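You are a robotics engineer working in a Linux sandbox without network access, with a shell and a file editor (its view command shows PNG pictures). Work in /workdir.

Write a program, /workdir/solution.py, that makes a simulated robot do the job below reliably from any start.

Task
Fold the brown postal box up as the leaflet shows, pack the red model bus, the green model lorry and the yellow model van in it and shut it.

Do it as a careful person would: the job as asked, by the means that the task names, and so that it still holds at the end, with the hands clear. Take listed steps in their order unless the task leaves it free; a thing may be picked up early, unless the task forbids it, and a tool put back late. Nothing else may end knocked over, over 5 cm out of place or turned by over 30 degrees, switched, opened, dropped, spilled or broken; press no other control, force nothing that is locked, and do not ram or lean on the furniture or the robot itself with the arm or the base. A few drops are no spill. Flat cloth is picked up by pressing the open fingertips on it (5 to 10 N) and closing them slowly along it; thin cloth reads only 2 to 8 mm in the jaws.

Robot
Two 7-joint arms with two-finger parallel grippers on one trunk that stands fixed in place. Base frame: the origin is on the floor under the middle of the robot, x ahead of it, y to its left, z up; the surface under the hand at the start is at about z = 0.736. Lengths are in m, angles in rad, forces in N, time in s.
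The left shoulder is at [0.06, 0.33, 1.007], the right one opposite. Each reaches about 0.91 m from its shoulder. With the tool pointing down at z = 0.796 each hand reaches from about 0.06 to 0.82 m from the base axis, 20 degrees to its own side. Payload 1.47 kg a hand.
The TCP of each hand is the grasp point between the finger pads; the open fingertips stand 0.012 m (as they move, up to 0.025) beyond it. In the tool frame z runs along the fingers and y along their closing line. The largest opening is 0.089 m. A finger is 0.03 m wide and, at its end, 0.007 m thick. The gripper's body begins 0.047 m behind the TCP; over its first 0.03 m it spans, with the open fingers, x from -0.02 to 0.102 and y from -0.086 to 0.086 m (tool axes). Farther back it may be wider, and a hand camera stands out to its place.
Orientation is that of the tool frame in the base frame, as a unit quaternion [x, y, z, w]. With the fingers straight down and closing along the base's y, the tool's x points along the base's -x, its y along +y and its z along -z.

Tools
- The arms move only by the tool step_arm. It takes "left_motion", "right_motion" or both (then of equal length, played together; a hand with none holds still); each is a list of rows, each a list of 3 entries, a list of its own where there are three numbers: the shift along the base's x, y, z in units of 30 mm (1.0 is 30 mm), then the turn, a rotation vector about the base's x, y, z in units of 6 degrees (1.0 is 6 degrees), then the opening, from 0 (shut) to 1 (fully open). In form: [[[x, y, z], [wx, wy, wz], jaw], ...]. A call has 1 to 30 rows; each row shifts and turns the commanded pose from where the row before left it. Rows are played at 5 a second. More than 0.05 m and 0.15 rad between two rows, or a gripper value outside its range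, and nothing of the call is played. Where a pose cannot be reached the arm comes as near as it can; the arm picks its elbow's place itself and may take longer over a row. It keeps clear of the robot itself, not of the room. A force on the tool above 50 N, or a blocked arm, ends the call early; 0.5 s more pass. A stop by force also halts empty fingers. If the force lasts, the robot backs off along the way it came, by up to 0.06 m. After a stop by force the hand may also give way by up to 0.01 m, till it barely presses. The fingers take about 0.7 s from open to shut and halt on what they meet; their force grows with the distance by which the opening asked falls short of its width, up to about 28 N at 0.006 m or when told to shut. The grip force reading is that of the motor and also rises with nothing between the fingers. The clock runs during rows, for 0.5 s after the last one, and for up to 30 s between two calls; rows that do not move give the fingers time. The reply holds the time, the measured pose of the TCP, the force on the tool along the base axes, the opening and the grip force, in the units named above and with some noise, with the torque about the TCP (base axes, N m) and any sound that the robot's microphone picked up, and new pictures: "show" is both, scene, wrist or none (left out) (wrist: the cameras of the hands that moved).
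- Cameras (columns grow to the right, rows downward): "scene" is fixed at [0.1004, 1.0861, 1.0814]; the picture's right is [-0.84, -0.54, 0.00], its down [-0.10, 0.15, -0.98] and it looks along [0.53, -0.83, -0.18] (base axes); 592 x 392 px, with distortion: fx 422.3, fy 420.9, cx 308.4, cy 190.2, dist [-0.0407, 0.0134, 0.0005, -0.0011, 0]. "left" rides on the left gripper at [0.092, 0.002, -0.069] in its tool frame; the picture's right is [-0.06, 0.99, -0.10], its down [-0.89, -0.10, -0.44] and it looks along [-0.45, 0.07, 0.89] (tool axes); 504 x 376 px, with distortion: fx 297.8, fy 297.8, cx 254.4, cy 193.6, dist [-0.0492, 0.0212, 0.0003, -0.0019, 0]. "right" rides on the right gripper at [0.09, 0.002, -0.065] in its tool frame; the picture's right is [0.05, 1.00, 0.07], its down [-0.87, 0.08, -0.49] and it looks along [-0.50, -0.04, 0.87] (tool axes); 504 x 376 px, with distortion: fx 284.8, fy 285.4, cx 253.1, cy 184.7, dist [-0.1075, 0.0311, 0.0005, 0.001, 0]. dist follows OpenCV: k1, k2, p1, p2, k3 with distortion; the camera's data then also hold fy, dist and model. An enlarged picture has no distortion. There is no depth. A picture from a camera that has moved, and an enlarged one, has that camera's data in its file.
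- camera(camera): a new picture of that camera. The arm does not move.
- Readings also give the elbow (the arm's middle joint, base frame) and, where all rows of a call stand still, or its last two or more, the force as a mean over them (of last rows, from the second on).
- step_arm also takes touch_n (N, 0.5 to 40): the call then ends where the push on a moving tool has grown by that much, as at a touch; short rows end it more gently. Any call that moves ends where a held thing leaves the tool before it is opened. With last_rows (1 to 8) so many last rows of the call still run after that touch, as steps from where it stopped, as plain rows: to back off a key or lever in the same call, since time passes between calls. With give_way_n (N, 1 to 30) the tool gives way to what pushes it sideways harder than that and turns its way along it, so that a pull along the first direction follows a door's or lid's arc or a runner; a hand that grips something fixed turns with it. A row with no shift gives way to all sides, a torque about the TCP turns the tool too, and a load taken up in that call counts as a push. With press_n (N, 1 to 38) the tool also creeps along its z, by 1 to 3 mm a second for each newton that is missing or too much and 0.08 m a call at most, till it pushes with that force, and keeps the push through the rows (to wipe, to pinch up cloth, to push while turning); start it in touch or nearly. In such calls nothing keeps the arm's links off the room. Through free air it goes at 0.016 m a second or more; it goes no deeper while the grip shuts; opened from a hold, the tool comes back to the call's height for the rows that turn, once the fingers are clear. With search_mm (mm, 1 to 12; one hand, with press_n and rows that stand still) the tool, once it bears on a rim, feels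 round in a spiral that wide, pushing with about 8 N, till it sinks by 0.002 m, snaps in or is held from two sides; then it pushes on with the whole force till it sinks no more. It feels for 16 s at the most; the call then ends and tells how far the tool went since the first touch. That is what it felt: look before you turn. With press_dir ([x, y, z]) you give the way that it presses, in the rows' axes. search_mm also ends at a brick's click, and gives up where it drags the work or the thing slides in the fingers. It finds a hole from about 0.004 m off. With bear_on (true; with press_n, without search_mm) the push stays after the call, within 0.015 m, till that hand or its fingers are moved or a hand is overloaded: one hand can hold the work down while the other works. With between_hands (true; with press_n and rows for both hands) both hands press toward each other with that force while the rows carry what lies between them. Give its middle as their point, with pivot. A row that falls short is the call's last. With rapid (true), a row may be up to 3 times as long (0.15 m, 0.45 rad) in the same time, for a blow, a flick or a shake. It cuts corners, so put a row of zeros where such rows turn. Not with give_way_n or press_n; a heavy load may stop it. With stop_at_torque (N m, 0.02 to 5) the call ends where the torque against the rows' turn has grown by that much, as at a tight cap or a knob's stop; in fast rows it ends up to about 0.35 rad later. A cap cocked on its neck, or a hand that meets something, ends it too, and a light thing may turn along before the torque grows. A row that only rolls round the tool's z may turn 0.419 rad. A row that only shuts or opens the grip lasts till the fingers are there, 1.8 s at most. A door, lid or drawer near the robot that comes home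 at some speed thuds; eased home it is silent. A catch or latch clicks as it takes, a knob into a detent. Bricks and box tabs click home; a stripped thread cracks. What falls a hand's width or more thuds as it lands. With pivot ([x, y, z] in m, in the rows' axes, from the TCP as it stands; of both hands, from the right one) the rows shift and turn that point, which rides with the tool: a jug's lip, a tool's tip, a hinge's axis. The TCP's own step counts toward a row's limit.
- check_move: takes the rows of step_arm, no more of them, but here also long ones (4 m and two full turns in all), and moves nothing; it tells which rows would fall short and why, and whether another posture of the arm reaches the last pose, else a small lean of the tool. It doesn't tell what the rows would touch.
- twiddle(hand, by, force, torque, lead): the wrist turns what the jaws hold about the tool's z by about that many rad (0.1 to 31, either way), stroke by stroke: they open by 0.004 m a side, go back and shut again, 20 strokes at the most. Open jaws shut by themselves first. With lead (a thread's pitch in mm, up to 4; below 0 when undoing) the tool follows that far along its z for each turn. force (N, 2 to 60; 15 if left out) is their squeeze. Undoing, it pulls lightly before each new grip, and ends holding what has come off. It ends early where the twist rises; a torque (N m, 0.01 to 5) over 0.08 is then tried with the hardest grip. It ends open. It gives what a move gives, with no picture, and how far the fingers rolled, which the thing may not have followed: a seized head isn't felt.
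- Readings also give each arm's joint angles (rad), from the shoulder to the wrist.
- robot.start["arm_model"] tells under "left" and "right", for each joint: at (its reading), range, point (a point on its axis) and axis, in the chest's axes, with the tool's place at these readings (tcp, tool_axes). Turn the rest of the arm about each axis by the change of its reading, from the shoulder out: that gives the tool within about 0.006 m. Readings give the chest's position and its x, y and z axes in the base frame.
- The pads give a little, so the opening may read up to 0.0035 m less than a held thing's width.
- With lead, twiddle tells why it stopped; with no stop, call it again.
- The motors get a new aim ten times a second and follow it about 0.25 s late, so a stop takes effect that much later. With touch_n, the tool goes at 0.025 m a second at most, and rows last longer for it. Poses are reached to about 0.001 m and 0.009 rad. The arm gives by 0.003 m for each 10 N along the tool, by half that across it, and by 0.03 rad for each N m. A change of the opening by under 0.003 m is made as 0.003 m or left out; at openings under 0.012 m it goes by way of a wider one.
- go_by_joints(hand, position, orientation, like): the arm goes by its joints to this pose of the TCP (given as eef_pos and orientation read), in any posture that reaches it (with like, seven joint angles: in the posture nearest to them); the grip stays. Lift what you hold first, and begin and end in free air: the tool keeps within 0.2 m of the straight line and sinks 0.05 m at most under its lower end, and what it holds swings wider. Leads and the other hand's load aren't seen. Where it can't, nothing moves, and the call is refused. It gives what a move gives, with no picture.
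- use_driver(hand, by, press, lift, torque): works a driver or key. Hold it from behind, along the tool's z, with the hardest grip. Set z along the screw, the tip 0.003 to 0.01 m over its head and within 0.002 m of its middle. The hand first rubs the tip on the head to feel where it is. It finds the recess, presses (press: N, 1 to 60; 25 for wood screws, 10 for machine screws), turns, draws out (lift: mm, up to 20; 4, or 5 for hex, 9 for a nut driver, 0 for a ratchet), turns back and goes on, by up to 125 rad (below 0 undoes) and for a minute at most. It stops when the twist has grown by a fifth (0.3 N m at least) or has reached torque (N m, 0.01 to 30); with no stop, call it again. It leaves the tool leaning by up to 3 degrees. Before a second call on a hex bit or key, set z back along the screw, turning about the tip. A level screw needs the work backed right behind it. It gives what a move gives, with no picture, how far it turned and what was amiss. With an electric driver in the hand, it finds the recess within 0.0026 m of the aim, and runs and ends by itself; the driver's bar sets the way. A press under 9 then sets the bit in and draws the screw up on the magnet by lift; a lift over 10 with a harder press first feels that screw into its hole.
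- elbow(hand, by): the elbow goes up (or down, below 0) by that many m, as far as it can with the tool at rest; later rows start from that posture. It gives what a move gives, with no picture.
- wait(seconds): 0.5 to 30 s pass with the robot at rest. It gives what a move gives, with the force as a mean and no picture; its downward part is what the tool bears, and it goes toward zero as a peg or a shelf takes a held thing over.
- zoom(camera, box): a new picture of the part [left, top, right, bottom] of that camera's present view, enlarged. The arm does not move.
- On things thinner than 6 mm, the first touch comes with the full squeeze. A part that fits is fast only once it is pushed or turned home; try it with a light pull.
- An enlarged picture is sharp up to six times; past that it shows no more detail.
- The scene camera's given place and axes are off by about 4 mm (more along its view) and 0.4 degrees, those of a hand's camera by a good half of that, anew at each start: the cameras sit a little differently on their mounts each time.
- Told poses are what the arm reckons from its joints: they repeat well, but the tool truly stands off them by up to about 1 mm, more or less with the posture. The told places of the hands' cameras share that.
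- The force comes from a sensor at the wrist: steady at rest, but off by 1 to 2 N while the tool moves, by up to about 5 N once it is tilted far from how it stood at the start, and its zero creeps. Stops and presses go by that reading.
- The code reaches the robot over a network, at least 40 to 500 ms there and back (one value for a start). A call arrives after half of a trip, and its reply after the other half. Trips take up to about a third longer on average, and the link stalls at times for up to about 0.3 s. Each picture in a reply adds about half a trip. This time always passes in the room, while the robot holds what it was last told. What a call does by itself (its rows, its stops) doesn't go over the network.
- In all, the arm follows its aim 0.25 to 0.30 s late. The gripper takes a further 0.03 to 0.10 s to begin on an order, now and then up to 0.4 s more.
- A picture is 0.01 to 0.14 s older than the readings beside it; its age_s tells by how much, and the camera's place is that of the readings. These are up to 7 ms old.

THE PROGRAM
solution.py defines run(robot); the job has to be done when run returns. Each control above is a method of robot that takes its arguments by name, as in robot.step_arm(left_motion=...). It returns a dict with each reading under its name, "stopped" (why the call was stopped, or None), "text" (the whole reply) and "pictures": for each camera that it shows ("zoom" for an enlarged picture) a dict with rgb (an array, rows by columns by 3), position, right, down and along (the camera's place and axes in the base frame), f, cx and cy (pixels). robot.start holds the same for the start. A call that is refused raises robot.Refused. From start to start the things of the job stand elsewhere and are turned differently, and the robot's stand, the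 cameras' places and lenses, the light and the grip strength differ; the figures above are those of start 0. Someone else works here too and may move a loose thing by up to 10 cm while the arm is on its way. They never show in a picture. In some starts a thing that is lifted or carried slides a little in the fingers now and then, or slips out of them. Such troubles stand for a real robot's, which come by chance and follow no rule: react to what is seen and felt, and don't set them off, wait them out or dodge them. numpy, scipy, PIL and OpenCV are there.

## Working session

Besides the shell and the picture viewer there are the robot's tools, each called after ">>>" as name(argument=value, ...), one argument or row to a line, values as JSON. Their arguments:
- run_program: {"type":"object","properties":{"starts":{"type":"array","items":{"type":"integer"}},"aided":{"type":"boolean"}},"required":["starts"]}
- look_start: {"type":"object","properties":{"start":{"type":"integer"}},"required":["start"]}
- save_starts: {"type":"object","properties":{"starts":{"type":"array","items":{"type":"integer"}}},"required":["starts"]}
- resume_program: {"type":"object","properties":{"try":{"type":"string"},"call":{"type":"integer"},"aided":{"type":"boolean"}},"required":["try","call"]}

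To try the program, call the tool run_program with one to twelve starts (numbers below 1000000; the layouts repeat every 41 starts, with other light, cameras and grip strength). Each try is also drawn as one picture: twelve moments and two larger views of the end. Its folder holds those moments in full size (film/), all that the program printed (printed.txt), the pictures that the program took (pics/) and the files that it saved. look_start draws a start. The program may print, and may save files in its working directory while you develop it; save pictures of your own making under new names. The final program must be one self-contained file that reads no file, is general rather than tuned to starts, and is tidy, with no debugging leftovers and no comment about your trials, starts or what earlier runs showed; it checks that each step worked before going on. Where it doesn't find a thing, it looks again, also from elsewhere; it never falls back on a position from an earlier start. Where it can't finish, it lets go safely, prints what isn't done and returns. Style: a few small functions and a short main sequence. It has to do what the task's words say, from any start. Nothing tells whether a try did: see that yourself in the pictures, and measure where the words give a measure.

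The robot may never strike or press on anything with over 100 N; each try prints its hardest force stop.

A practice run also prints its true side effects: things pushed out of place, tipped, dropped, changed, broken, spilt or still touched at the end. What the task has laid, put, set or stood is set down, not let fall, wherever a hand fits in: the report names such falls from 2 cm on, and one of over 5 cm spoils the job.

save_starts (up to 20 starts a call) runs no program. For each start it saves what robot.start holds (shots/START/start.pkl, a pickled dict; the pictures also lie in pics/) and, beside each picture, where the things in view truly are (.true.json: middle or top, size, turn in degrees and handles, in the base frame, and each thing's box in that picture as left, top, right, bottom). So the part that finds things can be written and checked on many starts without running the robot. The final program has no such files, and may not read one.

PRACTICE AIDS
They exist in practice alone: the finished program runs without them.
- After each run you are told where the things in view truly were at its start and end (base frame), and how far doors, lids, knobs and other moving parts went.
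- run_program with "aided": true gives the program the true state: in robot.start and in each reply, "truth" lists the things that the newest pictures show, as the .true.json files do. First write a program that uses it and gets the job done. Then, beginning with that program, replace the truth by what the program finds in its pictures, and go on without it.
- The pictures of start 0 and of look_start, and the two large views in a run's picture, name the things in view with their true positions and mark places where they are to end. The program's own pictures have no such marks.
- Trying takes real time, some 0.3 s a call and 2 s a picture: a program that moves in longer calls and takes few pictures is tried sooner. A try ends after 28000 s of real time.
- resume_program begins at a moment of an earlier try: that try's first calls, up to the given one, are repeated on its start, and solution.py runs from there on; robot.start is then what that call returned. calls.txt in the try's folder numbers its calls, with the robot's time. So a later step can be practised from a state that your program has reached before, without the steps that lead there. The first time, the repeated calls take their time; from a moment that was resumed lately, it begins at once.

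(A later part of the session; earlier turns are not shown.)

>>> run_program(
  starts=[16,29,31,32,75,77,79,44,63,71,60,49],
  aided=true,
)

```text
start 16: the program ran to its end; ended at 794 s after 360 calls; force stops 0; side effects: none; picture: runs/050_start16/film.png
truly, at the start (base frame, m): brown postal box middle [0.466, 0.165, 0.75], turned -75.0 degrees; red model bus middle [0.493, -0.156, 0.769], turned -4.0 degrees; brown postal box inside top [0.468, 0.165, 0.752], turned -75.0 degrees; green model lorry middle [0.506, -0.108, 0.77], turned -27.0 degrees; yellow model van middle [0.486, -0.034, 0.769], turned -24.0 degrees; brown postal box left side middle [0.437, 0.273, 0.75], turned to -0.0 degrees (shut 90.0, open 0.0); brown postal box left front ear middle [0.343, 0.248, 0.75], turned to -0.0 degrees (shut 90.0, open 0.0); brown postal box front wall middle [0.372, 0.14, 0.75], turned to -0.0 degrees (shut 90.0, open 0.0); brown postal box wall top middle [0.344, 0.133, 0.75], turned to -0.0 degrees (shut 90.0, open 0.0); brown postal box inner wall middle [0.317, 0.125, 0.75], turned to -0.0 degrees (shut 90.0, open 0.0); brown postal box left back ear middle [0.531, 0.298, 0.75], turned to 0.0 degrees (shut 90.0, open 0.0); brown postal box back wall middle [0.56, 0.19, 0.75], turned to -0.0 degrees (shut 90.0, open 0.0); brown postal box right side middle [0.495, 0.057, 0.75], turned to -0.0 degrees (shut 90.0, open 0.0); brown postal box right front ear middle [0.401, 0.032, 0.75], turned to -0.0 degrees (shut 90.0, open 0.0); model board middle [0.497, -0.102, 0.753], turned 177.0 degrees; brown postal box right back ear middle [0.588, 0.082, 0.75], turned to 0.0 degrees (shut 90.0, open 0.0)
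truly, at the end (base frame, m): brown postal box left lid wing middle [0.428, 0.234, 0.783], turned to 97.2 degrees (shut 90.0, open 0.0); brown postal box right lid wing middle [0.428, 0.074, 0.783], turned to 96.1 degrees (shut 90.0, open 0.0); brown postal box left side middle [0.425, 0.241, 0.776], turned to 89.4 degrees (shut 90.0, open 0.0); brown postal box right side middle [0.424, 0.068, 0.776], turned to 89.4 degrees (shut 90.0, open 0.0); brown postal box lid middle [0.431, 0.154, 0.802], turned to 91.5 degrees (shut 90.0, open 0.0); brown postal box back wall middle [0.497, 0.154, 0.776], turned to 87.5 degrees (shut 90.0, open 0.0); brown postal box wall top middle [0.356, 0.155, 0.801], turned to 86.8 degrees (shut 90.0, open 0.0); brown postal box lid flap middle [0.364, 0.155, 0.783], turned to 88.1 degrees (shut 90.0, open 0.0); brown postal box inner wall middle [0.36, 0.155, 0.776], turned to 92.4 degrees (shut 90.0, open 0.0); brown postal box front wall middle [0.352, 0.155, 0.776], turned to 89.4 degrees (shut 90.0, open 0.0); model board middle [0.497, -0.102, 0.753], turned 177.0 degrees
truly, parts that move: brown postal box left side turns from 90 (shut) to 0 (open) degrees: -0 at the start, -0 to 147.1 on the way, 89.4 at the end; brown postal box left front ear turns from 90 (shut) to 0 (open) degrees: -0 at the start, -28.7 to 159.3 on the way, 89.6 at the end; brown postal box front wall turns from 90 (shut) to 0 (open) degrees: -0 at the start, -0 to 90.6 on the way, 89.4 at the end; brown postal box wall top turns from 90 (shut) to 0 (open) degrees: -0 at the start, -1.8 to 88.1 on the way, 86.8 at the end; brown postal box inner wall turns from 90 (shut) to 0 (open) degrees: -0 at the start, -0 to 138.2 on the way, 92.4 at the end; brown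 postal box left back ear turns from 90 (shut) to 0 (open) degrees: 0 at the start, -28.6 to 160.4 on the way, 89.4 at the end; brown postal box back wall turns from 90 (shut) to 0 (open) degrees: -0 at the start, -0.1 to 90.5 on the way, 87.5 at the end; brown postal box right side turns from 90 (shut) to 0 (open) degrees: -0 at the start, -0 to 148.8 on the way, 89.4 at the end

start 29: the program ran to its end; ended at 850 s after 359 calls; force stops 0; side effects: none; picture: runs/050_start29/film.png
truly, at the start (base frame, m): brown postal box middle [0.437, 0.216, 0.733], turned -89.0 degrees; red model bus middle [0.379, -0.11, 0.752], turned -100.0 degrees; brown postal box inside top [0.439, 0.216, 0.734], turned -89.0 degrees; green model lorry middle [0.45, -0.128, 0.752], turned 63.0 degrees; yellow model van middle [0.333, -0.073, 0.752], turned -106.0 degrees; brown postal box left side middle [0.435, 0.328, 0.733], turned to -0.0 degrees (shut 90.0, open 0.0); brown postal box back wall middle [0.534, 0.218, 0.733], turned to -0.0 degrees (shut 90.0, open 0.0); brown postal box left back ear middle [0.532, 0.33, 0.733], turned to 0.0 degrees (shut 90.0, open 0.0); model board middle [0.38, -0.091, 0.736], turned -119.0 degrees; brown postal box front wall middle [0.34, 0.214, 0.733], turned to -0.0 degrees (shut 90.0, open 0.0); brown postal box left front ear middle [0.337, 0.326, 0.733], turned to -0.0 degrees (shut 90.0, open 0.0); brown postal box wall top middle [0.311, 0.214, 0.733], turned to -0.0 degrees (shut 90.0, open 0.0); brown postal box right side middle [0.439, 0.104, 0.733], turned to -0.0 degrees (shut 90.0, open 0.0); brown postal box lid middle [0.626, 0.219, 0.733], turned to 0.0 degrees (shut 90.0, open 0.0); brown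 postal box right back ear middle [0.536, 0.106, 0.733], turned to 0.0 degrees (shut 90.0, open 0.0); brown postal box inner wall middle [0.282, 0.213, 0.733], turned to -0.0 degrees (shut 90.0, open 0.0)
truly, at the end (base frame, m): brown postal box left lid wing middle [0.427, 0.233, 0.765], turned to 96.6 degrees (shut 90.0, open 0.0); brown postal box right lid wing middle [0.429, 0.074, 0.765], turned to 98.4 degrees (shut 90.0, open 0.0); brown postal box left side middle [0.423, 0.24, 0.758], turned to 89.4 degrees (shut 90.0, open 0.0); brown postal box right side middle [0.425, 0.067, 0.758], turned to 89.5 degrees (shut 90.0, open 0.0); brown postal box lid middle [0.431, 0.153, 0.784], turned to 92.4 degrees (shut 90.0, open 0.0); brown postal box back wall middle [0.497, 0.154, 0.758], turned to 87.5 degrees (shut 90.0, open 0.0); brown postal box wall top middle [0.355, 0.153, 0.784], turned to 85.2 degrees (shut 90.0, open 0.0); brown postal box lid flap middle [0.364, 0.153, 0.763], turned to 87.3 degrees (shut 90.0, open 0.0); brown postal box inner wall middle [0.359, 0.153, 0.759], turned to 94.0 degrees (shut 90.0, open 0.0); brown postal box front wall middle [0.352, 0.153, 0.758], turned to 89.5 degrees (shut 90.0, open 0.0); model board middle [0.38, -0.091, 0.736], turned -119.0 degrees; postal box leaflet middle [0.7, 0.61, 0.864], turned -83.0 degrees
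truly, parts that move: brown postal box left side turns from 90 (shut) to 0 (open) degrees: -0 at the start, -0 to 146.9 on the way, 89.4 at the end; brown postal box back wall turns from 90 (shut) to 0 (open) degrees: -0 at the start, -0.1 to 90.5 on the way, 87.5 at the end; brown postal box left back ear turns from 90 (shut) to 0 (open) degrees: 0 at the start, -28 to 159.6 on the way, 89.4 at the end; brown postal box front wall turns from 90 (shut) to 0 (open) degrees: -0 at the start, -0 to 90.6 on the way, 89.5 at the end; brown postal box left front ear turns from 90 (shut) to 0 (open) degrees: -0 at the start, -28.1 to 159.2 on the way, 89.6 at the end; brown postal box wall top turns from 90 (shut) to 0 (open) degrees: -0 at the start, -0.6 to 86.6 on the way, 85.2 at the end; brown postal box right side turns from 90 (shut) to 0 (open) degrees: -0 at the start, -0 to 149.7 on the way, 89.5 at the end; brown postal box lid turns from 90 (shut) to 0 (open) degrees: 0 at the start, -0.7 to 92.4 on the way, 92.4 at the end

start 31: the program ran to its end; ended at 600 s after 256 calls; force stops 0; side effects: none; picture: runs/050_start31/film.png
truly, at the start (base frame, m): brown postal box middle [0.387, 0.222, 0.75], turned -4.0 degrees; red model bus middle [0.453, -0.161, 0.768], turned -2.0 degrees; brown postal box inside top [0.387, 0.223, 0.752], turned -4.0 degrees; green model lorry middle [0.413, -0.102, 0.768], turned -111.0 degrees; yellow model van middle [0.376, -0.067, 0.768], turned 91.0 degrees; model board middle [0.405, -0.114, 0.753], turned -134.0 degrees; brown postal box right side middle [0.499, 0.215, 0.75], turned to -0.0 degrees (shut 90.0, open 0.0); brown postal box front wall middle [0.381, 0.124, 0.75], turned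 to -0.0 degrees (shut 90.0, open 0.0); brown postal box wall top middle [0.379, 0.096, 0.75], turned to -0.0 degrees (shut 90.0, open 0.0); brown postal box right front ear middle [0.493, 0.117, 0.75], turned to -0.0 degrees (shut 90.0, open 0.0); brown postal box back wall middle [0.393, 0.319, 0.75], turned to -0.0 degrees (shut 90.0, open 0.0); brown postal box right back ear middle [0.505, 0.311, 0.75], turned to 0.0 degrees (shut 90.0, open 0.0); brown postal box inner wall middle [0.377, 0.067, 0.75], turned to -0.0 degrees (shut 90.0, open 0.0); brown postal box lid middle [0.399, 0.41, 0.75], turned to 0.0 degrees (shut 90.0, open 0.0); brown postal box right lid wing middle [0.5, 0.407, 0.75], turned to 0.0 degrees (shut 90.0, open 0.0); brown postal box left lid wing middle [0.298, 0.42, 0.75], turned to 0.0 degrees (shut 90.0, open 0.0)
truly, at the end (base frame, m): brown postal box middle [0.451, 0.108, 0.75], turned -90.0 degrees; red model bus middle [0.453, -0.161, 0.768], turned -2.0 degrees; brown postal box inside top [0.453, 0.108, 0.752], turned -90.0 degrees; green model lorry middle [0.413, -0.102, 0.768], turned -111.0 degrees; yellow model van middle [0.376, -0.067, 0.768], turned 91.0 degrees; brown postal box left side middle [0.451, 0.195, 0.776], turned to 89.6 degrees (shut 90.0, open 0.0); brown postal box right side middle [0.451, 0.021, 0.776], turned to 89.1 degrees (shut 90.0, open 0.0); brown postal box right back ear middle [0.523, 0.049, 0.776], turned to 82.8 degrees (shut 90.0, open 0.0); brown postal box left back ear middle [0.523, 0.166, 0.776], turned to 83.5 degrees (shut 90.0, open 0.0); brown postal box wall top middle [0.382, 0.108, 0.801], turned to 86.3 degrees (shut 90.0, open 0.0); brown postal box inner wall middle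 [0.386, 0.108, 0.777], turned to 92.9 degrees (shut 90.0, open 0.0); brown postal box front wall middle [0.379, 0.108, 0.776], turned to 89.4 degrees (shut 90.0, open 0.0); brown postal box left lid wing middle [0.644, 0.187, 0.769], turned to 97.9 degrees (shut 90.0, open 0.0); model board middle [0.405, -0.114, 0.753], turned -134.0 degrees; brown postal box back wall middle [0.548, 0.108, 0.75], turned to -0.0 degrees (shut 90.0, open 0.0); brown postal box right lid wing middle [0.643, 0.006, 0.75], turned to 0.1 degrees (shut 90.0, open 0.0)
truly, parts that move: brown postal box right side turns from 90 (shut) to 0 (open) degrees: -0 at the start, -0 to 152.2 on the way, 89.1 at the end; brown postal box front wall turns from 90 (shut) to 0 (open) degrees: -0 at the start, -0 to 90.6 on the way, 89.4 at the end; brown postal box wall top turns from 90 (shut) to 0 (open) degrees: -0 at the start, -1.9 to 87.3 on the way, 86.3 at the end; brown postal box right front ear turns from 90 (shut) to 0 (open) degrees: -0 at the start, -49.6 to 159.6 on the way, 89.6 at the end; brown postal box back wall turns from 90 (shut) to 0 (open) degrees: -0 at the start, -0.1 to -0 on the way, -0 at the end; brown postal box right back ear turns from 90 (shut) to 0 (open) degrees: 0 at the start, -49.6 to 158.2 on the way, 82.8 at the end; brown postal box inner wall turns from 90 (shut) to 0 (open) degrees: -0 at the start, -0 to 146.3 on the way, 92.9 at the end; brown postal box lid turns from 90 (shut) to 0 (open) degrees: 0 at the start, 0 to 0.1 on the way, 0 at the end

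start 32: the program ran to its end; ended at 971 s after 390 calls; force stops 0; side effects: none; picture: runs/050_start32/film.png
truly, at the start (base frame, m): brown postal box middle [0.431, 0.184, 0.751], turned 0.0 degrees; red model bus middle [0.384, -0.111, 0.768], turned 38.0 degrees; brown postal box inside top [0.431, 0.186, 0.753], turned 0.0 degrees; green model lorry middle [0.434, -0.126, 0.769], turned 34.0 degrees; yellow model van middle [0.455, -0.189, 0.77], turned -54.0 degrees; brown postal box back wall middle [0.431, 0.282, 0.751], turned to -0.0 degrees (shut 90.0, open 0.0); brown postal box right back ear middle [0.543, 0.281, 0.751], turned to 0.0 degrees (shut 90.0, open 0.0); brown postal box lid middle [0.431, 0.374, 0.751], turned to 0.0 degrees (shut 90.0, open 0.0); brown postal box right lid wing middle [0.532, 0.377, 0.751], turned to 0.0 degrees (shut 90.0, open 0.0); brown postal box right side middle [0.543, 0.185, 0.751], turned to -0.0 degrees (shut 90.0, open 0.0); brown postal box left back ear middle [0.319, 0.281, 0.751], turned to 0.0 degrees (shut 90.0, open 0.0); brown postal box left lid wing middle [0.329, 0.377, 0.751], turned to 0.0 degrees (shut 90.0, open 0.0); brown postal box left side middle [0.319, 0.184, 0.751], turned to -0.0 degrees (shut 90.0, open 0.0); brown postal box lid flap middle [0.431, 0.461, 0.751], turned to 0.0 degrees (shut 90.0, open 0.0); brown postal box front wall middle [0.431, 0.087, 0.751], turned to -0.0 degrees (shut 90.0, open 0.0); brown postal box right front ear middle [0.543, 0.087, 0.751], turned to -0.0 degrees (shut 90.0, open 0.0)
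truly, at the end (base frame, m): brown postal box right lid wing middle [0.407, 0.05, 0.784], turned to 97.3 degrees (shut 90.0, open 0.0); brown postal box left lid wing middle [0.408, 0.209, 0.784], turned to 98.0 degrees (shut 90.0, open 0.0); brown postal box right side middle [0.404, 0.043, 0.777], turned to 89.4 degrees (shut 90.0, open 0.0); brown postal box left side middle [0.404, 0.216, 0.777], turned to 89.5 degrees (shut 90.0, open 0.0); brown postal box lid middle [0.411, 0.129, 0.803], turned to 91.6 degrees (shut 90.0, open 0.0); brown postal box back wall middle [0.477, 0.129, 0.777], turned to 87.5 degrees (shut 90.0, open 0.0); brown postal box wall top middle [0.335, 0.13, 0.803], turned to 86.9 degrees (shut 90.0, open 0.0); brown postal box lid flap middle [0.344, 0.13, 0.784], turned to 88.0 degrees (shut 90.0, open 0.0); brown postal box inner wall middle [0.339, 0.13, 0.778], turned to 92.2 degrees (shut 90.0, open 0.0); brown postal box front wall middle [0.332, 0.13, 0.777], turned to 89.4 degrees (shut 90.0, open 0.0); model board middle [0.431, -0.14, 0.754], turned 43.0 degrees; small yellow t-shirt middle [0.572, 0.615, 0.78], its own corners (two of the hem, then the upper outer ends) [[0.518, 0.6, 0.751], [0.532, 0.662, 0.751], [0.557, 0.711, 0.751], [0.616, 0.595, 0.751]], the middle of its top edge [0.562, 0.666, 0.783], 21% lying open; postal box leaflet middle [0.797, 0.479, 0.883], turned -94.0 degrees
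truly, parts that move: brown postal box back wall turns from 90 (shut) to 0 (open) degrees: -0 at the start, -0.2 to 90.5 on the way, 87.5 at the end; brown postal box right back ear turns from 90 (shut) to 0 (open) degrees: 0 at the start, -48.5 to 158.9 on the way, 89.4 at the end; brown postal box lid turns from 90 (shut) to 0 (open) degrees: 0 at the start, -0.7 to 91.6 on the way, 91.6 at the end; brown postal box right lid wing turns from 90 (shut) to 0 (open) degrees: 0 at the start, 0 to 165.6 on the way, 97.3 at the end; brown postal box right side turns from 90 (shut) to 0 (open) degrees: -0 at the start, -0 to 151.9 on the way, 89.4 at the end; brown postal box left back ear turns from 90 (shut) to 0 (open) degrees: 0 at the start, -28.9 to 158.5 on the way, 89.4 at the end; brown postal box left lid wing turns from 90 (shut) to 0 (open) degrees: 0 at the start, 0 to 166.8 on the way, 98 at the end; brown postal box left side turns from 90 (shut) to 0 (open) degrees: -0 at the start, -0 to 147.1 on the way, 89.5 at the end

start 75: the program ran to its end; ended at 866 s after 404 calls; force stops 0; side effects: none; picture: runs/050_start75/film.png
truly, at the start (base frame, m): brown postal box middle [0.533, 0.051, 0.735], turned 44.0 degrees; red model bus middle [0.455, -0.2, 0.755], turned -7.0 degrees; brown postal box inside top [0.531, 0.052, 0.736], turned 44.0 degrees; green model lorry middle [0.477, -0.276, 0.753], turned -154.0 degrees; yellow model van middle [0.398, -0.142, 0.755], turned -166.0 degrees; model board middle [0.446, -0.203, 0.738], turned -154.0 degrees; brown postal box left back ear middle [0.385, 0.042, 0.735], turned to 0.0 degrees (shut 90.0, open 0.0); brown postal box left side middle [0.452, -0.028, 0.735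], turned to -0.0 degrees (shut 90.0, open 0.0); brown postal box left lid wing middle [0.326, 0.118, 0.735], turned to 0.0 degrees (shut 90.0, open 0.0); brown postal box left front ear middle [0.521, -0.097, 0.735], turned to -0.0 degrees (shut 90.0, open 0.0); brown postal box back wall middle [0.465, 0.12, 0.735], turned to -0.0 degrees (shut 90.0, open 0.0); brown postal box lid middle [0.4, 0.186, 0.735], turned to 0.0 degrees (shut 90.0, open 0.0); brown postal box inner wall middle [0.641, -0.06, 0.735], turned to -0.0 degrees (shut 90.0, open 0.0); brown postal box lid flap middle [0.339, 0.249, 0.735], turned to 0.0 degrees (shut 90.0, open 0.0); brown postal box wall top middle [0.621, -0.039, 0.735], turned to -0.0 degrees (shut 90.0, open 0.0); brown postal box front wall middle [0.601, -0.019, 0.735], turned to -0.0 degrees (shut 90.0, open 0.0)
truly, at the end (base frame, m): brown postal box middle [0.341, 0.044, 0.735], turned -90.0 degrees; brown postal box right back ear middle [0.41, -0.014, 0.76], turned to 89.4 degrees (shut 90.0, open 0.0); brown postal box right lid wing middle [0.346, -0.035, 0.767], turned to 100.9 degrees (shut 90.0, open 0.0); brown postal box left back ear middle [0.41, 0.102, 0.76], turned to 89.4 degrees (shut 90.0, open 0.0); brown postal box left lid wing middle [0.345, 0.123, 0.767], turned to 97.6 degrees (shut 90.0, open 0.0); brown postal box right side middle [0.342, -0.043, 0.76], turned to 89.5 degrees (shut 90.0, open 0.0); brown postal box left side middle [0.341, 0.131, 0.76], turned to 89.5 degrees (shut 90.0, open 0.0); brown postal box lid middle [0.349, 0.044, 0.786], turned to 92.2 degrees (shut 90.0, open 0.0); brown postal box back wall middle [0.414, 0.044, 0.76], turned to 87.5 degrees (shut 90.0, open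 0.0); brown postal box wall top middle [0.273, 0.043, 0.786], turned to 86.2 degrees (shut 90.0, open 0.0); model board middle [0.446, -0.203, 0.738], turned -154.0 degrees; brown postal box lid flap middle [0.281, 0.043, 0.765], turned to 87.4 degrees (shut 90.0, open 0.0); brown postal box inner wall middle [0.277, 0.043, 0.761], turned to 93.0 degrees (shut 90.0, open 0.0); brown postal box front wall middle [0.27, 0.043, 0.76], turned to 89.4 degrees (shut 90.0, open 0.0)
truly, parts that move: brown postal box left back ear turns from 90 (shut) to 0 (open) degrees: 0 at the start, -39 to 159.9 on the way, 89.4 at the end; brown postal box left side turns from 90 (shut) to 0 (open) degrees: -0 at the start, -0 to 149.5 on the way, 89.5 at the end; brown postal box left lid wing turns from 90 (shut) to 0 (open) degrees: 0 at the start, 0 to 166.8 on the way, 97.6 at the end; brown postal box left front ear turns from 90 (shut) to 0 (open) degrees: -0 at the start, -39 to 157.9 on the way, 89.6 at the end; brown postal box back wall turns from 90 (shut) to 0 (open) degrees: -0 at the start, -0.3 to 90.5 on the way, 87.5 at the end; brown postal box lid turns from 90 (shut) to 0 (open) degrees: 0 at the start, 0 to 92.5 on the way, 92.2 at the end; brown postal box inner wall turns from 90 (shut) to 0 (open) degrees: -0 at the start, -0 to 146.7 on the way, 93 at the end; brown postal box lid flap turns from 90 (shut) to 0 (open) degrees: 0 at the start, 0 to 137.5 on the way, 87.4 at the end

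start 77: the program ran to its end; ended at 1074 s after 403 calls; force stops 0; side effects: none; picture: runs/050_start77/film.png
truly, at the start (base frame, m): brown postal box middle [0.586, 0.148, 0.744], turned 35.0 degrees; red model bus middle [0.6, -0.135, 0.761], turned 46.0 degrees; brown postal box inside top [0.585, 0.149, 0.745], turned 35.0 degrees; green model lorry middle [0.535, -0.179, 0.761], turned 81.0 degrees; yellow model van middle [0.66, -0.141, 0.761], turned 87.0 degrees; brown postal box left back ear middle [0.439, 0.164, 0.744], turned to 0.0 degrees (shut 90.0, open 0.0); brown postal box left lid wing middle [0.393, 0.248, 0.744], turned to 0.0 degrees (shut 90.0, open 0.0); brown postal box back wall middle [0.53, 0.228, 0.744], turned to -0.0 degrees (shut 90.0, open 0.0); brown postal box left side middle [0.494, 0.084, 0.744], turned to -0.0 degrees (shut 90.0, open 0.0); brown postal box lid middle [0.478, 0.303, 0.744], turned to 0.0 degrees (shut 90.0, open 0.0); model board middle [0.592, -0.153, 0.746], turned -85.0 degrees; brown postal box lid flap middle [0.428, 0.375, 0.744], turned to 0.0 degrees (shut 90.0, open 0.0); brown postal box left front ear middle [0.549, 0.004, 0.744], turned to -0.0 degrees (shut 90.0, open 0.0); brown postal box right back ear middle [0.623, 0.291, 0.744], turned to 0.0 degrees (shut 90.0, open 0.0); brown postal box right lid wing middle [0.56, 0.364, 0.744], turned to 0.0 degrees (shut 90.0, open 0.0); brown postal box front wall middle [0.641, 0.068, 0.744], turned to -0.0 degrees (shut 90.0, open 0.0)
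truly, at the end (base frame, m): brown postal box middle [0.428, 0.155, 0.744], turned -90.0 degrees; brown postal box left lid wing middle [0.432, 0.235, 0.777], turned to 97.7 degrees (shut 90.0, open 0.0); brown postal box right lid wing middle [0.432, 0.075, 0.777], turned to 96.4 degrees (shut 90.0, open 0.0); brown postal box left side middle [0.428, 0.242, 0.769], turned to 89.8 degrees (shut 90.0, open 0.0); brown postal box right side middle [0.428, 0.068, 0.769], turned to 89.4 degrees (shut 90.0, open 0.0); brown postal box lid middle [0.435, 0.155, 0.796], turned to 91.3 degrees (shut 90.0, open 0.0); brown postal box back wall middle [0.501, 0.155, 0.769], turned to 87.5 degrees (shut 90.0, open 0.0); brown postal box wall top middle [0.36, 0.155, 0.795], turned to 86.2 degrees (shut 90.0, open 0.0); brown postal box lid flap middle [0.368, 0.155, 0.776], turned to 88.3 degrees (shut 90.0, open 0.0); brown postal box inner wall middle [0.364, 0.155, 0.77], turned to 93.0 degrees (shut 90.0, open 0.0); brown postal box front wall middle [0.356, 0.155, 0.769], turned to 89.4 degrees (shut 90.0, open 0.0); model board middle [0.592, -0.153, 0.746], turned -85.0 degrees; small yellow t-shirt middle [0.612, 0.599, 0.772], its own corners (two of the hem, then the upper outer ends) [[0.56, 0.577, 0.744], [0.565, 0.64, 0.743], [0.583, 0.692, 0.743], [0.658, 0.587, 0.743]], the middle of its top edge [0.594, 0.649, 0.775], 21% lying open
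truly, parts that move: brown postal box left back ear turns from 90 (shut) to 0 (open) degrees: 0 at the start, -28.4 to 159.8 on the way, 89.4 at the end; brown postal box left lid wing turns from 90 (shut) to 0 (open) degrees: 0 at the start, 0 to 165.9 on the way, 97.7 at the end; brown postal box back wall turns from 90 (shut) to 0 (open) degrees: -0 at the start, -0.1 to 90.5 on the way, 87.5 at the end; brown postal box left side turns from 90 (shut) to 0 (open) degrees: -0 at the start, -0 to 147 on the way, 89.8 at the end; brown postal box lid turns from 90 (shut) to 0 (open) degrees: 0 at the start, -0.7 to 91.4 on the way, 91.3 at the end; brown postal box lid flap turns from 90 (shut) to 0 (open) degrees: 0 at the start, 0 to 138.5 on the way, 88.3 at the end; brown postal box left front ear turns from 90 (shut) to 0 (open) degrees: -0 at the start, -28.5 to 160.7 on the way, 89.6 at the end; brown postal box right back ear turns from 90 (shut) to 0 (open) degrees: 0 at the start, -27.9 to 162.3 on the way, 89.4 at the end

start 79: the program ran to its end; ended at 826 s after 372 calls; force stops 0; side effects: none; picture: runs/050_start79/film.png
truly, at the start (base frame, m): brown postal box middle [0.514, 0.033, 0.734], turned -123.0 degrees; red model bus middle [0.417, -0.286, 0.752], turned 157.0 degrees; brown postal box inside top [0.516, 0.032, 0.735], turned -123.0 degrees; green model lorry middle [0.413, -0.23, 0.752], turned -166.0 degrees; yellow model van middle [0.467, -0.177, 0.753], turned -19.0 degrees; brown postal box left side middle [0.575, 0.128, 0.734], turned to -0.0 degrees (shut 90.0, open 0.0); brown postal box front wall middle [0.432, 0.086, 0.734], turned to -0.0 degrees (shut 90.0, open 0.0); brown postal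 box left front ear middle [0.493, 0.18, 0.734], turned to -0.0 degrees (shut 90.0, open 0.0); brown postal box wall top middle [0.408, 0.102, 0.734], turned to -0.0 degrees (shut 90.0, open 0.0); brown postal box back wall middle [0.596, -0.019, 0.734], turned to -0.0 degrees (shut 90.0, open 0.0); brown postal box left back ear middle [0.656, 0.075, 0.734], turned to 0.0 degrees (shut 90.0, open 0.0); brown postal box inner wall middle [0.384, 0.117, 0.734], turned to -0.0 degrees (shut 90.0, open 0.0); brown postal box right side middle [0.453, -0.061, 0.734], turned to -0.0 degrees (shut 90.0, open 0.0); brown postal box right front ear middle [0.371, -0.008, 0.734], turned to -0.0 degrees (shut 90.0, open 0.0); brown postal box right back ear middle [0.535, -0.113, 0.734], turned to 0.0 degrees (shut 90.0, open 0.0); brown postal box lid middle [0.673, -0.069, 0.734], turned to 0.0 degrees (shut 90.0, open 0.0)
truly, at the end (base frame, m): brown postal box middle [0.342, 0.053, 0.734], turned -90.0 degrees; brown postal box right lid wing middle [0.345, -0.026, 0.767], turned to 96.9 degrees (shut 90.0, open 0.0); brown postal box left back ear middle [0.41, 0.111, 0.76], turned to 89.4 degrees (shut 90.0, open 0.0); brown postal box left lid wing middle [0.345, 0.132, 0.767], turned to 98.6 degrees (shut 90.0, open 0.0); brown postal box right side middle [0.342, -0.033, 0.759], turned to 89.4 degrees (shut 90.0, open 0.0); brown postal box left side middle [0.342, 0.14, 0.759], turned to 89.5 degrees (shut 90.0, open 0.0); brown postal box lid middle [0.349, 0.053, 0.786], turned to 91.6 degrees (shut 90.0, open 0.0); brown postal box back wall middle [0.414, 0.053, 0.759], turned to 87.5 degrees (shut 90.0, open 0.0); brown postal box wall top middle [0.273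, 0.053, 0.785], turned to 86.2 degrees (shut 90.0, open 0.0); brown postal box lid flap middle [0.281, 0.053, 0.766], turned to 88.0 degrees (shut 90.0, open 0.0); brown postal box inner wall middle [0.277, 0.053, 0.76], turned to 93.0 degrees (shut 90.0, open 0.0); brown postal box front wall middle [0.27, 0.053, 0.759], turned to 89.4 degrees (shut 90.0, open 0.0); model board middle [0.432, -0.237, 0.737], turned 146.0 degrees
truly, parts that move: brown postal box left side turns from 90 (shut) to 0 (open) degrees: -0 at the start, -0 to 148 on the way, 89.5 at the end; brown postal box front wall turns from 90 (shut) to 0 (open) degrees: -0 at the start, -0 to 90.6 on the way, 89.4 at the end; brown postal box left front ear turns from 90 (shut) to 0 (open) degrees: -0 at the start, -32.9 to 160.9 on the way, 89.6 at the end; brown postal box wall top turns from 90 (shut) to 0 (open) degrees: -0 at the start, -0 to 87.5 on the way, 86.2 at the end; brown postal box back wall turns from 90 (shut) to 0 (open) degrees: -0 at the start, -0.8 to 90.5 on the way, 87.5 at the end; brown postal box left back ear turns from 90 (shut) to 0 (open) degrees: 0 at the start, -32.8 to 162.9 on the way, 89.4 at the end; brown postal box inner wall turns from 90 (shut) to 0 (open) degrees: -0 at the start, -0 to 139.4 on the way, 93 at the end; brown postal box right side turns from 90 (shut) to 0 (open) degrees: -0 at the start, -0 to 149.6 on the way, 89.4 at the end

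start 44: the program ran to its end; ended at 881 s after 400 calls; force stops 0; side effects: none; picture: runs/050_start44/film.png
truly, at the start (base frame, m): brown postal box middle [0.434, 0.306, 0.738], turned 31.0 degrees; red model bus middle [0.365, -0.086, 0.756], turned 135.0 degrees; brown postal box inside top [0.433, 0.307, 0.739], turned 31.0 degrees; green model lorry middle [0.44, -0.045, 0.757], turned -26.0 degrees; yellow model van middle [0.474, -0.003, 0.757], turned -170.0 degrees; brown postal box right back ear middle [0.48, 0.447, 0.738], turned to 0.0 degrees (shut 90.0, open 0.0); brown postal box right side middle [0.53, 0.364, 0.738], turned to -0.0 degrees (shut 90.0, open 0.0); brown postal box back wall middle [0.384, 0.389, 0.738], turned to -0.0 degrees (shut 90.0, open 0.0); brown postal box right lid wing middle [0.421, 0.523, 0.738], turned to 0.0 degrees (shut 90.0, open 0.0); brown postal box right front ear middle [0.581, 0.28, 0.738], turned to -0.0 degrees (shut 90.0, open 0.0); brown postal box lid middle [0.336, 0.468, 0.738], turned to 0.0 degrees (shut 90.0, open 0.0); model board middle [0.429, -0.04, 0.741], turned 129.0 degrees; brown postal box front wall middle [0.485, 0.223, 0.738], turned to -0.0 degrees (shut 90.0, open 0.0); brown postal box wall top middle [0.5, 0.198, 0.738], turned to -0.0 degrees (shut 90.0, open 0.0); brown postal box left back ear middle [0.288, 0.33, 0.738], turned to 0.0 degrees (shut 90.0, open 0.0); brown postal box left side middle [0.338, 0.248, 0.738], turned to -0.0 degrees (shut 90.0, open 0.0)
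truly, at the end (base frame, m): brown postal box left back ear middle [0.384, 0.247, 0.764], turned to 89.4 degrees (shut 90.0, open 0.0); brown postal box right lid wing middle [0.371, 0.095, 0.771], turned to 97.3 degrees (shut 90.0, open 0.0); brown postal box lid middle [0.347, 0.171, 0.79], turned to 91.6 degrees (shut 90.0, open 0.0); brown postal box right side middle [0.37, 0.087, 0.763], turned to 89.4 degrees (shut 90.0, open 0.0); brown postal box back wall middle [0.408, 0.194, 0.763], turned to 87.5 degrees (shut 90.0, open 0.0); brown postal box left lid wing middle [0.316, 0.245, 0.771], turned to 97.3 degrees (shut 90.0, open 0.0); brown postal box left side middle [0.31, 0.25, 0.763], turned to 89.4 degrees (shut 90.0, open 0.0); model board middle [0.429, -0.04, 0.741], turned 129.0 degrees; brown postal box wall top middle [0.276, 0.145, 0.789], turned to 85.3 degrees (shut 90.0, open 0.0); brown postal box lid flap middle [0.284, 0.148, 0.77], turned to 88.0 degrees (shut 90.0, open 0.0); brown postal box inner wall middle [0.279, 0.146, 0.764], turned to 93.9 degrees (shut 90.0, open 0.0); brown postal box front wall middle [0.273, 0.144, 0.763], turned to 89.5 degrees (shut 90.0, open 0.0)
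truly, parts that move: brown postal box right back ear turns from 90 (shut) to 0 (open) degrees: 0 at the start, -33 to 159 on the way, 89.4 at the end; brown postal box right side turns from 90 (shut) to 0 (open) degrees: -0 at the start, -0 to 148 on the way, 89.4 at the end; brown postal box back wall turns from 90 (shut) to 0 (open) degrees: -0 at the start, -0.6 to 90.5 on the way, 87.5 at the end; brown postal box right lid wing turns from 90 (shut) to 0 (open) degrees: 0 at the start, 0 to 166.2 on the way, 97.3 at the end; brown postal box right front ear turns from 90 (shut) to 0 (open) degrees: -0 at the start, -33.1 to 158.4 on the way, 89.6 at the end; brown postal box lid turns from 90 (shut) to 0 (open) degrees: 0 at the start, 0 to 92 on the way, 91.6 at the end; brown postal box front wall turns from 90 (shut) to 0 (open) degrees: -0 at the start, -0 to 90.6 on the way, 89.5 at the end; brown postal box wall top turns from 90 (shut) to 0 (open) degrees: -0 at the start, -1.9 to 86.8 on the way, 85.3 at the end

start 63: the program ran to its end; ended at 993 s after 397 calls; force stops 0; side effects: none; picture: runs/050_start63/film.png
truly, at the start (base frame, m): brown postal box middle [0.403, 0.198, 0.75], turned 9.0 degrees; red model bus middle [0.39, -0.12, 0.769], turned 138.0 degrees; brown postal box inside top [0.403, 0.199, 0.752], turned 9.0 degrees; green model lorry middle [0.453, -0.111, 0.769], turned -79.0 degrees; yellow model van middle [0.365, -0.166, 0.77], turned 111.0 degrees; model board middle [0.404, -0.14, 0.754], turned -44.0 degrees; brown postal box right back ear middle [0.498, 0.312, 0.75], turned to 0.0 degrees (shut 90.0, open 0.0); brown postal box back wall middle [0.387, 0.294, 0.75], turned to -0.0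 degrees (shut 90.0, open 0.0); brown postal box right side middle [0.514, 0.216, 0.75], turned to -0.0 degrees (shut 90.0, open 0.0); brown postal box right lid wing middle [0.472, 0.404, 0.75], turned to 0.0 degrees (shut 90.0, open 0.0); brown postal box lid middle [0.372, 0.385, 0.75], turned to 0.0 degrees (shut 90.0, open 0.0); brown postal box right front ear middle [0.529, 0.12, 0.75], turned to -0.0 degrees (shut 90.0, open 0.0); brown postal box front wall middle [0.419, 0.102, 0.75], turned to -0.0 degrees (shut 90.0, open 0.0); brown postal box left back ear middle [0.277, 0.275, 0.75], turned to 0.0 degrees (shut 90.0, open 0.0); brown postal box left side middle [0.292, 0.179, 0.75], turned to -0.0 degrees (shut 90.0, open 0.0); brown postal box wall top middle [0.424, 0.073, 0.75], turned to -0.0 degrees (shut 90.0, open 0.0)
truly, at the end (base frame, m): brown postal box right lid wing middle [0.396, 0.041, 0.782], turned to 99.9 degrees (shut 90.0, open 0.0); brown postal box left lid wing middle [0.397, 0.199, 0.782], turned to 98.2 degrees (shut 90.0, open 0.0); brown postal box right side middle [0.392, 0.033, 0.776], turned to 89.5 degrees (shut 90.0, open 0.0); brown postal box left side middle [0.393, 0.207, 0.776], turned to 89.5 degrees (shut 90.0, open 0.0); brown postal box lid middle [0.4, 0.12, 0.801], turned to 92.7 degrees (shut 90.0, open 0.0); brown postal box back wall middle [0.466, 0.12, 0.776], turned to 87.6 degrees (shut 90.0, open 0.0); brown postal box wall top middle [0.324, 0.121, 0.802], turned to 86.8 degrees (shut 90.0, open 0.0); brown postal box lid flap middle [0.333, 0.121, 0.78], turned to 87.0 degrees (shut 90.0, open 0.0); brown postal box inner wall middle [0.328, 0.121, 0.777], turned to 92.4 degrees (shut 90.0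, open 0.0); brown postal box front wall middle [0.321, 0.121, 0.776], turned to 89.4 degrees (shut 90.0, open 0.0); model board middle [0.404, -0.14, 0.754], turned -44.0 degrees; small yellow t-shirt middle [0.489, 0.631, 0.779], its own corners (two of the hem, then the upper outer ends) [[0.435, 0.614, 0.75], [0.446, 0.676, 0.75], [0.469, 0.726, 0.75], [0.533, 0.614, 0.75]], the middle of its top edge [0.476, 0.682, 0.782], 21% lying open
truly, parts that move: brown postal box right back ear turns from 90 (shut) to 0 (open) degrees: 0 at the start, -44 to 158.6 on the way, 89.4 at the end; brown postal box back wall turns from 90 (shut) to 0 (open) degrees: -0 at the start, -0 to 90.5 on the way, 87.6 at the end; brown postal box right side turns from 90 (shut) to 0 (open) degrees: -0 at the start, -0 to 150.8 on the way, 89.5 at the end; brown postal box right lid wing turns from 90 (shut) to 0 (open) degrees: 0 at the start, 0 to 169.8 on the way, 99.9 at the end; brown postal box lid turns from 90 (shut) to 0 (open) degrees: 0 at the start, -0.6 to 92.7 on the way, 92.7 at the end; brown postal box right front ear turns from 90 (shut) to 0 (open) degrees: -0 at the start, -44.1 to 159.6 on the way, 89.6 at the end; brown postal box front wall turns from 90 (shut) to 0 (open) degrees: -0 at the start, -0 to 90.6 on the way, 89.4 at the end; brown postal box left back ear turns from 90 (shut) to 0 (open) degrees: 0 at the start, -28.1 to 161.4 on the way, 89.4 at the end

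start 71: the program ran to its end; ended at 894 s after 387 calls; force stops 0; side effects: none; picture: runs/050_start71/film.png
truly, at the start (base frame, m): brown postal box middle [0.459, 0.19, 0.747], turned -122.0 degrees; red model bus middle [0.4, -0.073, 0.765], turned -143.0 degrees; brown postal box inside top [0.461, 0.189, 0.748], turned -122.0 degrees; green model lorry middle [0.381, -0.13, 0.764], turned -178.0 degrees; yellow model van middle [0.383, -0.185, 0.765], turned -16.0 degrees; model board middle [0.404, -0.121, 0.749], turned 2.0 degrees; brown postal box front wall middle [0.376, 0.241, 0.747], turned to -0.0 degrees (shut 90.0, open 0.0); brown postal box right side middle [0.4, 0.094, 0.747], turned to -0.0 degrees (shut 90.0, open 0.0); brown postal box wall top middle [0.352, 0.256, 0.747], turned to -0.0 degrees (shut 90.0, open 0.0); brown postal box right front ear middle [0.317, 0.145, 0.747], turned to -0.0 degrees (shut 90.0, open 0.0); brown postal box back wall middle [0.542, 0.139, 0.747], turned to -0.0 degrees (shut 90.0, open 0.0); brown postal box inner wall middle [0.327, 0.271, 0.747], turned to -0.0 degrees (shut 90.0, open 0.0); brown postal box left side middle [0.518, 0.285, 0.747], turned to -0.0 degrees (shut 90.0, open 0.0); brown postal box left front ear middle [0.435, 0.336, 0.747], turned to -0.0 degrees (shut 90.0, open 0.0); brown postal box right back ear middle [0.483, 0.044, 0.747], turned to 0.0 degrees (shut 90.0, open 0.0); brown postal box right lid wing middle [0.57, 0.003, 0.747], turned to 0.0 degrees (shut 90.0, open 0.0)
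truly, at the end (base frame, m): brown postal box right lid wing middle [0.408, 0.052, 0.779], turned to 99.4 degrees (shut 90.0, open 0.0); brown postal box left lid wing middle [0.408, 0.211, 0.779], turned to 96.7 degrees (shut 90.0, open 0.0); brown postal box right side middle [0.404, 0.044, 0.772], turned to 89.5 degrees (shut 90.0, open 0.0); brown postal box left side middle [0.404, 0.217, 0.772], turned to 89.5 degrees (shut 90.0, open 0.0); brown postal box lid middle [0.411, 0.131, 0.798], turned to 92.0 degrees (shut 90.0, open 0.0); brown postal box back wall middle [0.477, 0.131, 0.772], turned to 87.5 degrees (shut 90.0, open 0.0); brown postal box wall top middle [0.336, 0.131, 0.798], turned to 85.9 degrees (shut 90.0, open 0.0); brown postal box right front ear middle [0.336, 0.073, 0.773], turned to 89.6 degrees (shut 90.0, open 0.0); brown postal box lid flap middle [0.344, 0.131, 0.778], turned to 87.6 degrees (shut 90.0, open 0.0); brown postal box inner wall middle [0.34, 0.131, 0.773], turned to 93.3 degrees (shut 90.0, open 0.0); brown postal box front wall middle [0.332, 0.131, 0.772], turned to 89.4 degrees (shut 90.0, open 0.0); model board middle [0.404, -0.121, 0.749], turned 2.0 degrees; light tent light switch middle [0.473, -0.378, 0.849], turned to -10.0 degrees (shut -10.0, open 10.0)
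truly, parts that move: brown postal box front wall turns from 90 (shut) to 0 (open) degrees: -0 at the start, -0 to 90.6 on the way, 89.4 at the end; brown postal box right side turns from 90 (shut) to 0 (open) degrees: -0 at the start, -0 to 150.1 on the way, 89.5 at the end; brown postal box wall top turns from 90 (shut) to 0 (open) degrees: -0 at the start, -0.8 to 87 on the way, 85.9 at the end; brown postal box right front ear turns from 90 (shut) to 0 (open) degrees: -0 at the start, -41.7 to 160 on the way, 89.6 at the end; brown postal box back wall turns from 90 (shut) to 0 (open) degrees: -0 at the start, -0 to 90.5 on the way, 87.5 at the end; brown postal box inner wall turns from 90 (shut) to 0 (open) degrees: -0 at the start, -0 to 142.9 on the way, 93.3 at the end; brown postal box left side turns from 90 (shut) to 0 (open) degrees: -0 at the start, -0 to 147.1 on the way, 89.5 at the end; brown postal box left front ear turns from 90 (shut) to 0 (open) degrees: -0 at the start, -28.8 to 158.5 on the way, 89.6 at the end

start 60: the program ran to its end; ended at 818 s after 377 calls; force stops 0; side effects: none; picture: runs/050_start60/film.png
truly, at the start (base frame, m): brown postal box middle [0.401, 0.238, 0.742], turned 6.0 degrees; red model bus middle [0.47, -0.027, 0.761], turned -117.0 degrees; brown postal box inside top [0.401, 0.24, 0.743], turned 6.0 degrees; green model lorry middle [0.355, -0.016, 0.76], turned -119.0 degrees; yellow model van middle [0.395, -0.044, 0.761], turned -137.0 degrees; model board middle [0.4, -0.031, 0.745], turned -98.0 degrees; brown postal box inner wall middle [0.418, 0.085, 0.742], turned to -0.0 degrees (shut 90.0, open 0.0); brown postal box back wall middle [0.39, 0.335, 0.742], turned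 to -0.0 degrees (shut 90.0, open 0.0); brown postal box left side middle [0.289, 0.226, 0.742], turned to -0.0 degrees (shut 90.0, open 0.0); brown postal box wall top middle [0.415, 0.113, 0.742], turned to -0.0 degrees (shut 90.0, open 0.0); brown postal box left back ear middle [0.279, 0.322, 0.742], turned to 0.0 degrees (shut 90.0, open 0.0); brown postal box front wall middle [0.412, 0.142, 0.742], turned to -0.0 degrees (shut 90.0, open 0.0); brown postal box right side middle [0.512, 0.251, 0.742], turned to -0.0 degrees (shut 90.0, open 0.0); brown postal box right back ear middle [0.501, 0.347, 0.742], turned to 0.0 degrees (shut 90.0, open 0.0); brown postal box left front ear middle [0.301, 0.129, 0.742], turned to -0.0 degrees (shut 90.0, open 0.0); brown postal box lid middle [0.379, 0.427, 0.742], turned to 0.0 degrees (shut 90.0, open 0.0)
truly, at the end (base frame, m): brown postal box left lid wing middle [0.445, 0.259, 0.773], turned to 97.6 degrees (shut 90.0, open 0.0); brown postal box lid middle [0.443, 0.179, 0.792], turned to 92.9 degrees (shut 90.0, open 0.0); brown postal box left side middle [0.441, 0.266, 0.768], turned to 89.5 degrees (shut 90.0, open 0.0); brown postal box right lid wing middle [0.436, 0.099, 0.773], turned to 96.2 degrees (shut 90.0, open 0.0); brown postal box right side middle [0.431, 0.093, 0.768], turned to 89.5 degrees (shut 90.0, open 0.0); brown postal box wall top middle [0.368, 0.183, 0.793], turned to 86.0 degrees (shut 90.0, open 0.0); brown postal box back wall middle [0.509, 0.175, 0.768], turned to 87.6 degrees (shut 90.0, open 0.0); brown postal box lid flap middle [0.376, 0.183, 0.771], turned to 86.8 degrees (shut 90.0, open 0.0); brown postal box inner wall middle [0.372, 0.183, 0.768], turned to 93.2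 degrees (shut 90.0, open 0.0); model board middle [0.4, -0.031, 0.745], turned -98.0 degrees; brown postal box front wall middle [0.365, 0.184, 0.768], turned to 89.4 degrees (shut 90.0, open 0.0); postal box leaflet middle [0.783, 0.463, 0.873], turned -91.0 degrees; small yellow t-shirt middle [0.544, 0.655, 0.77], its own corners (two of the hem, then the upper outer ends) [[0.489, 0.641, 0.742], [0.504, 0.703, 0.742], [0.529, 0.751, 0.741], [0.587, 0.636, 0.741]], the middle of its top edge [0.534, 0.707, 0.773], 21% lying open
truly, parts that move: brown postal box inner wall turns from 90 (shut) to 0 (open) degrees: -0 at the start, -0 to 136.7 on the way, 93.2 at the end; brown postal box back wall turns from 90 (shut) to 0 (open) degrees: -0 at the start, -0.2 to 90.5 on the way, 87.6 at the end; brown postal box left side turns from 90 (shut) to 0 (open) degrees: -0 at the start, -0 to 147.6 on the way, 89.5 at the end; brown postal box wall top turns from 90 (shut) to 0 (open) degrees: -0 at the start, -0.4 to 87.4 on the way, 86 at the end; brown postal box left back ear turns from 90 (shut) to 0 (open) degrees: 0 at the start, -31 to 158.5 on the way, 89.4 at the end; brown postal box front wall turns from 90 (shut) to 0 (open) degrees: -0 at the start, -0 to 90.6 on the way, 89.4 at the end; brown postal box right side turns from 90 (shut) to 0 (open) degrees: -0 at the start, -0 to 152 on the way, 89.5 at the end; brown postal box right back ear turns from 90 (shut) to 0 (open) degrees: 0 at the start, -49 to 159.1 on the way, 89.4 at the end

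start 49: the program ran to its end; ended at 861 s after 388 calls; force stops 0; side effects: none; picture: runs/050_start49/film.png
truly, at the start (base frame, m): brown postal box middle [0.414, 0.157, 0.747], turned -83.0 degrees; red model bus middle [0.522, -0.08, 0.765], turned 102.0 degrees; brown postal box inside top [0.416, 0.157, 0.748], turned -83.0 degrees; green model lorry middle [0.45, -0.09, 0.766], turned 39.0 degrees; yellow model van middle [0.38, -0.109, 0.765], turned 108.0 degrees; brown postal box left back ear middle [0.497, 0.28, 0.747], turned to 0.0 degrees (shut 90.0, open 0.0); brown postal box left side middle [0.401, 0.269, 0.747], turned to -0.0 degrees (shut 90.0, open 0.0); brown postal box back wall middle [0.511, 0.169, 0.747], turned to -0.0 degrees (shut 90.0, open 0.0); brown postal box left lid wing middle [0.593, 0.28, 0.747], turned to 0.0 degrees (shut 90.0, open 0.0); brown postal box lid middle [0.602, 0.179, 0.747], turned to 0.0 degrees (shut 90.0, open 0.0); brown postal box left front ear middle [0.304, 0.257, 0.747], turned to -0.0 degrees (shut 90.0, open 0.0); brown postal box front wall middle [0.317, 0.146, 0.747], turned to -0.0 degrees (shut 90.0, open 0.0); brown postal box right back ear middle [0.523, 0.057, 0.747], turned to 0.0 degrees (shut 90.0, open 0.0); brown postal box right side middle [0.427, 0.046, 0.747], turned to -0.0 degrees (shut 90.0, open 0.0); brown postal box wall top middle [0.289, 0.142, 0.747], turned to -0.0 degrees (shut 90.0, open 0.0); brown postal box lid flap middle [0.689, 0.19, 0.747], turned to 0.0 degrees (shut 90.0, open 0.0)
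truly, at the end (base frame, m): brown postal box right lid wing middle [0.424, 0.069, 0.779], turned to 96.8 degrees (shut 90.0, open 0.0); brown postal box left lid wing middle [0.424, 0.229, 0.779], turned to 96.5 degrees (shut 90.0, open 0.0); brown postal box right side middle [0.42, 0.062, 0.772], turned to 89.4 degrees (shut 90.0, open 0.0); brown postal box left side middle [0.42, 0.236, 0.772], turned to 89.4 degrees (shut 90.0, open 0.0); brown postal box lid middle [0.427, 0.149, 0.798], turned to 92.1 degrees (shut 90.0, open 0.0); brown postal box back wall middle [0.493, 0.149, 0.772], turned to 87.5 degrees (shut 90.0, open 0.0); brown postal box wall top middle [0.351, 0.149, 0.798], turned to 86.0 degrees (shut 90.0, open 0.0); brown postal box lid flap middle [0.36, 0.149, 0.777], turned to 87.5 degrees (shut 90.0, open 0.0); brown postal box inner wall middle [0.355, 0.149, 0.773], turned to 93.2 degrees (shut 90.0, open 0.0); model board middle [0.446, -0.091, 0.75], turned -76.0 degrees; brown postal box front wall middle [0.348, 0.149, 0.772], turned to 89.4 degrees (shut 90.0, open 0.0); postal box leaflet middle [0.713, 0.573, 0.878], turned -91.0 degrees
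truly, parts that move: brown postal box left back ear turns from 90 (shut) to 0 (open) degrees: 0 at the start, -27.9 to 159.4 on the way, 89.4 at the end; brown postal box left side turns from 90 (shut) to 0 (open) degrees: -0 at the start, -0 to 146.8 on the way, 89.4 at the end; brown postal box back wall turns from 90 (shut) to 0 (open) degrees: -0 at the start, -0.1 to 90.5 on the way, 87.5 at the end; brown postal box left lid wing turns from 90 (shut) to 0 (open) degrees: 0 at the start, 0 to 165 on the way, 96.5 at the end; brown postal box lid turns from 90 (shut) to 0 (open) degrees: 0 at the start, 0 to 92.1 on the way, 92.1 at the end; brown postal box left front ear turns from 90 (shut) to 0 (open) degrees: -0 at the start, -27.9 to 158.7 on the way, 89.6 at the end; brown postal box front wall turns from 90 (shut) to 0 (open) degrees: -0 at the start, -0 to 90.6 on the way, 89.4 at the end; brown postal box right back ear turns from 90 (shut) to 0 (open) degrees: 0 at the start, -52.6 to 158.8 on the way, 89.4 at the end
```

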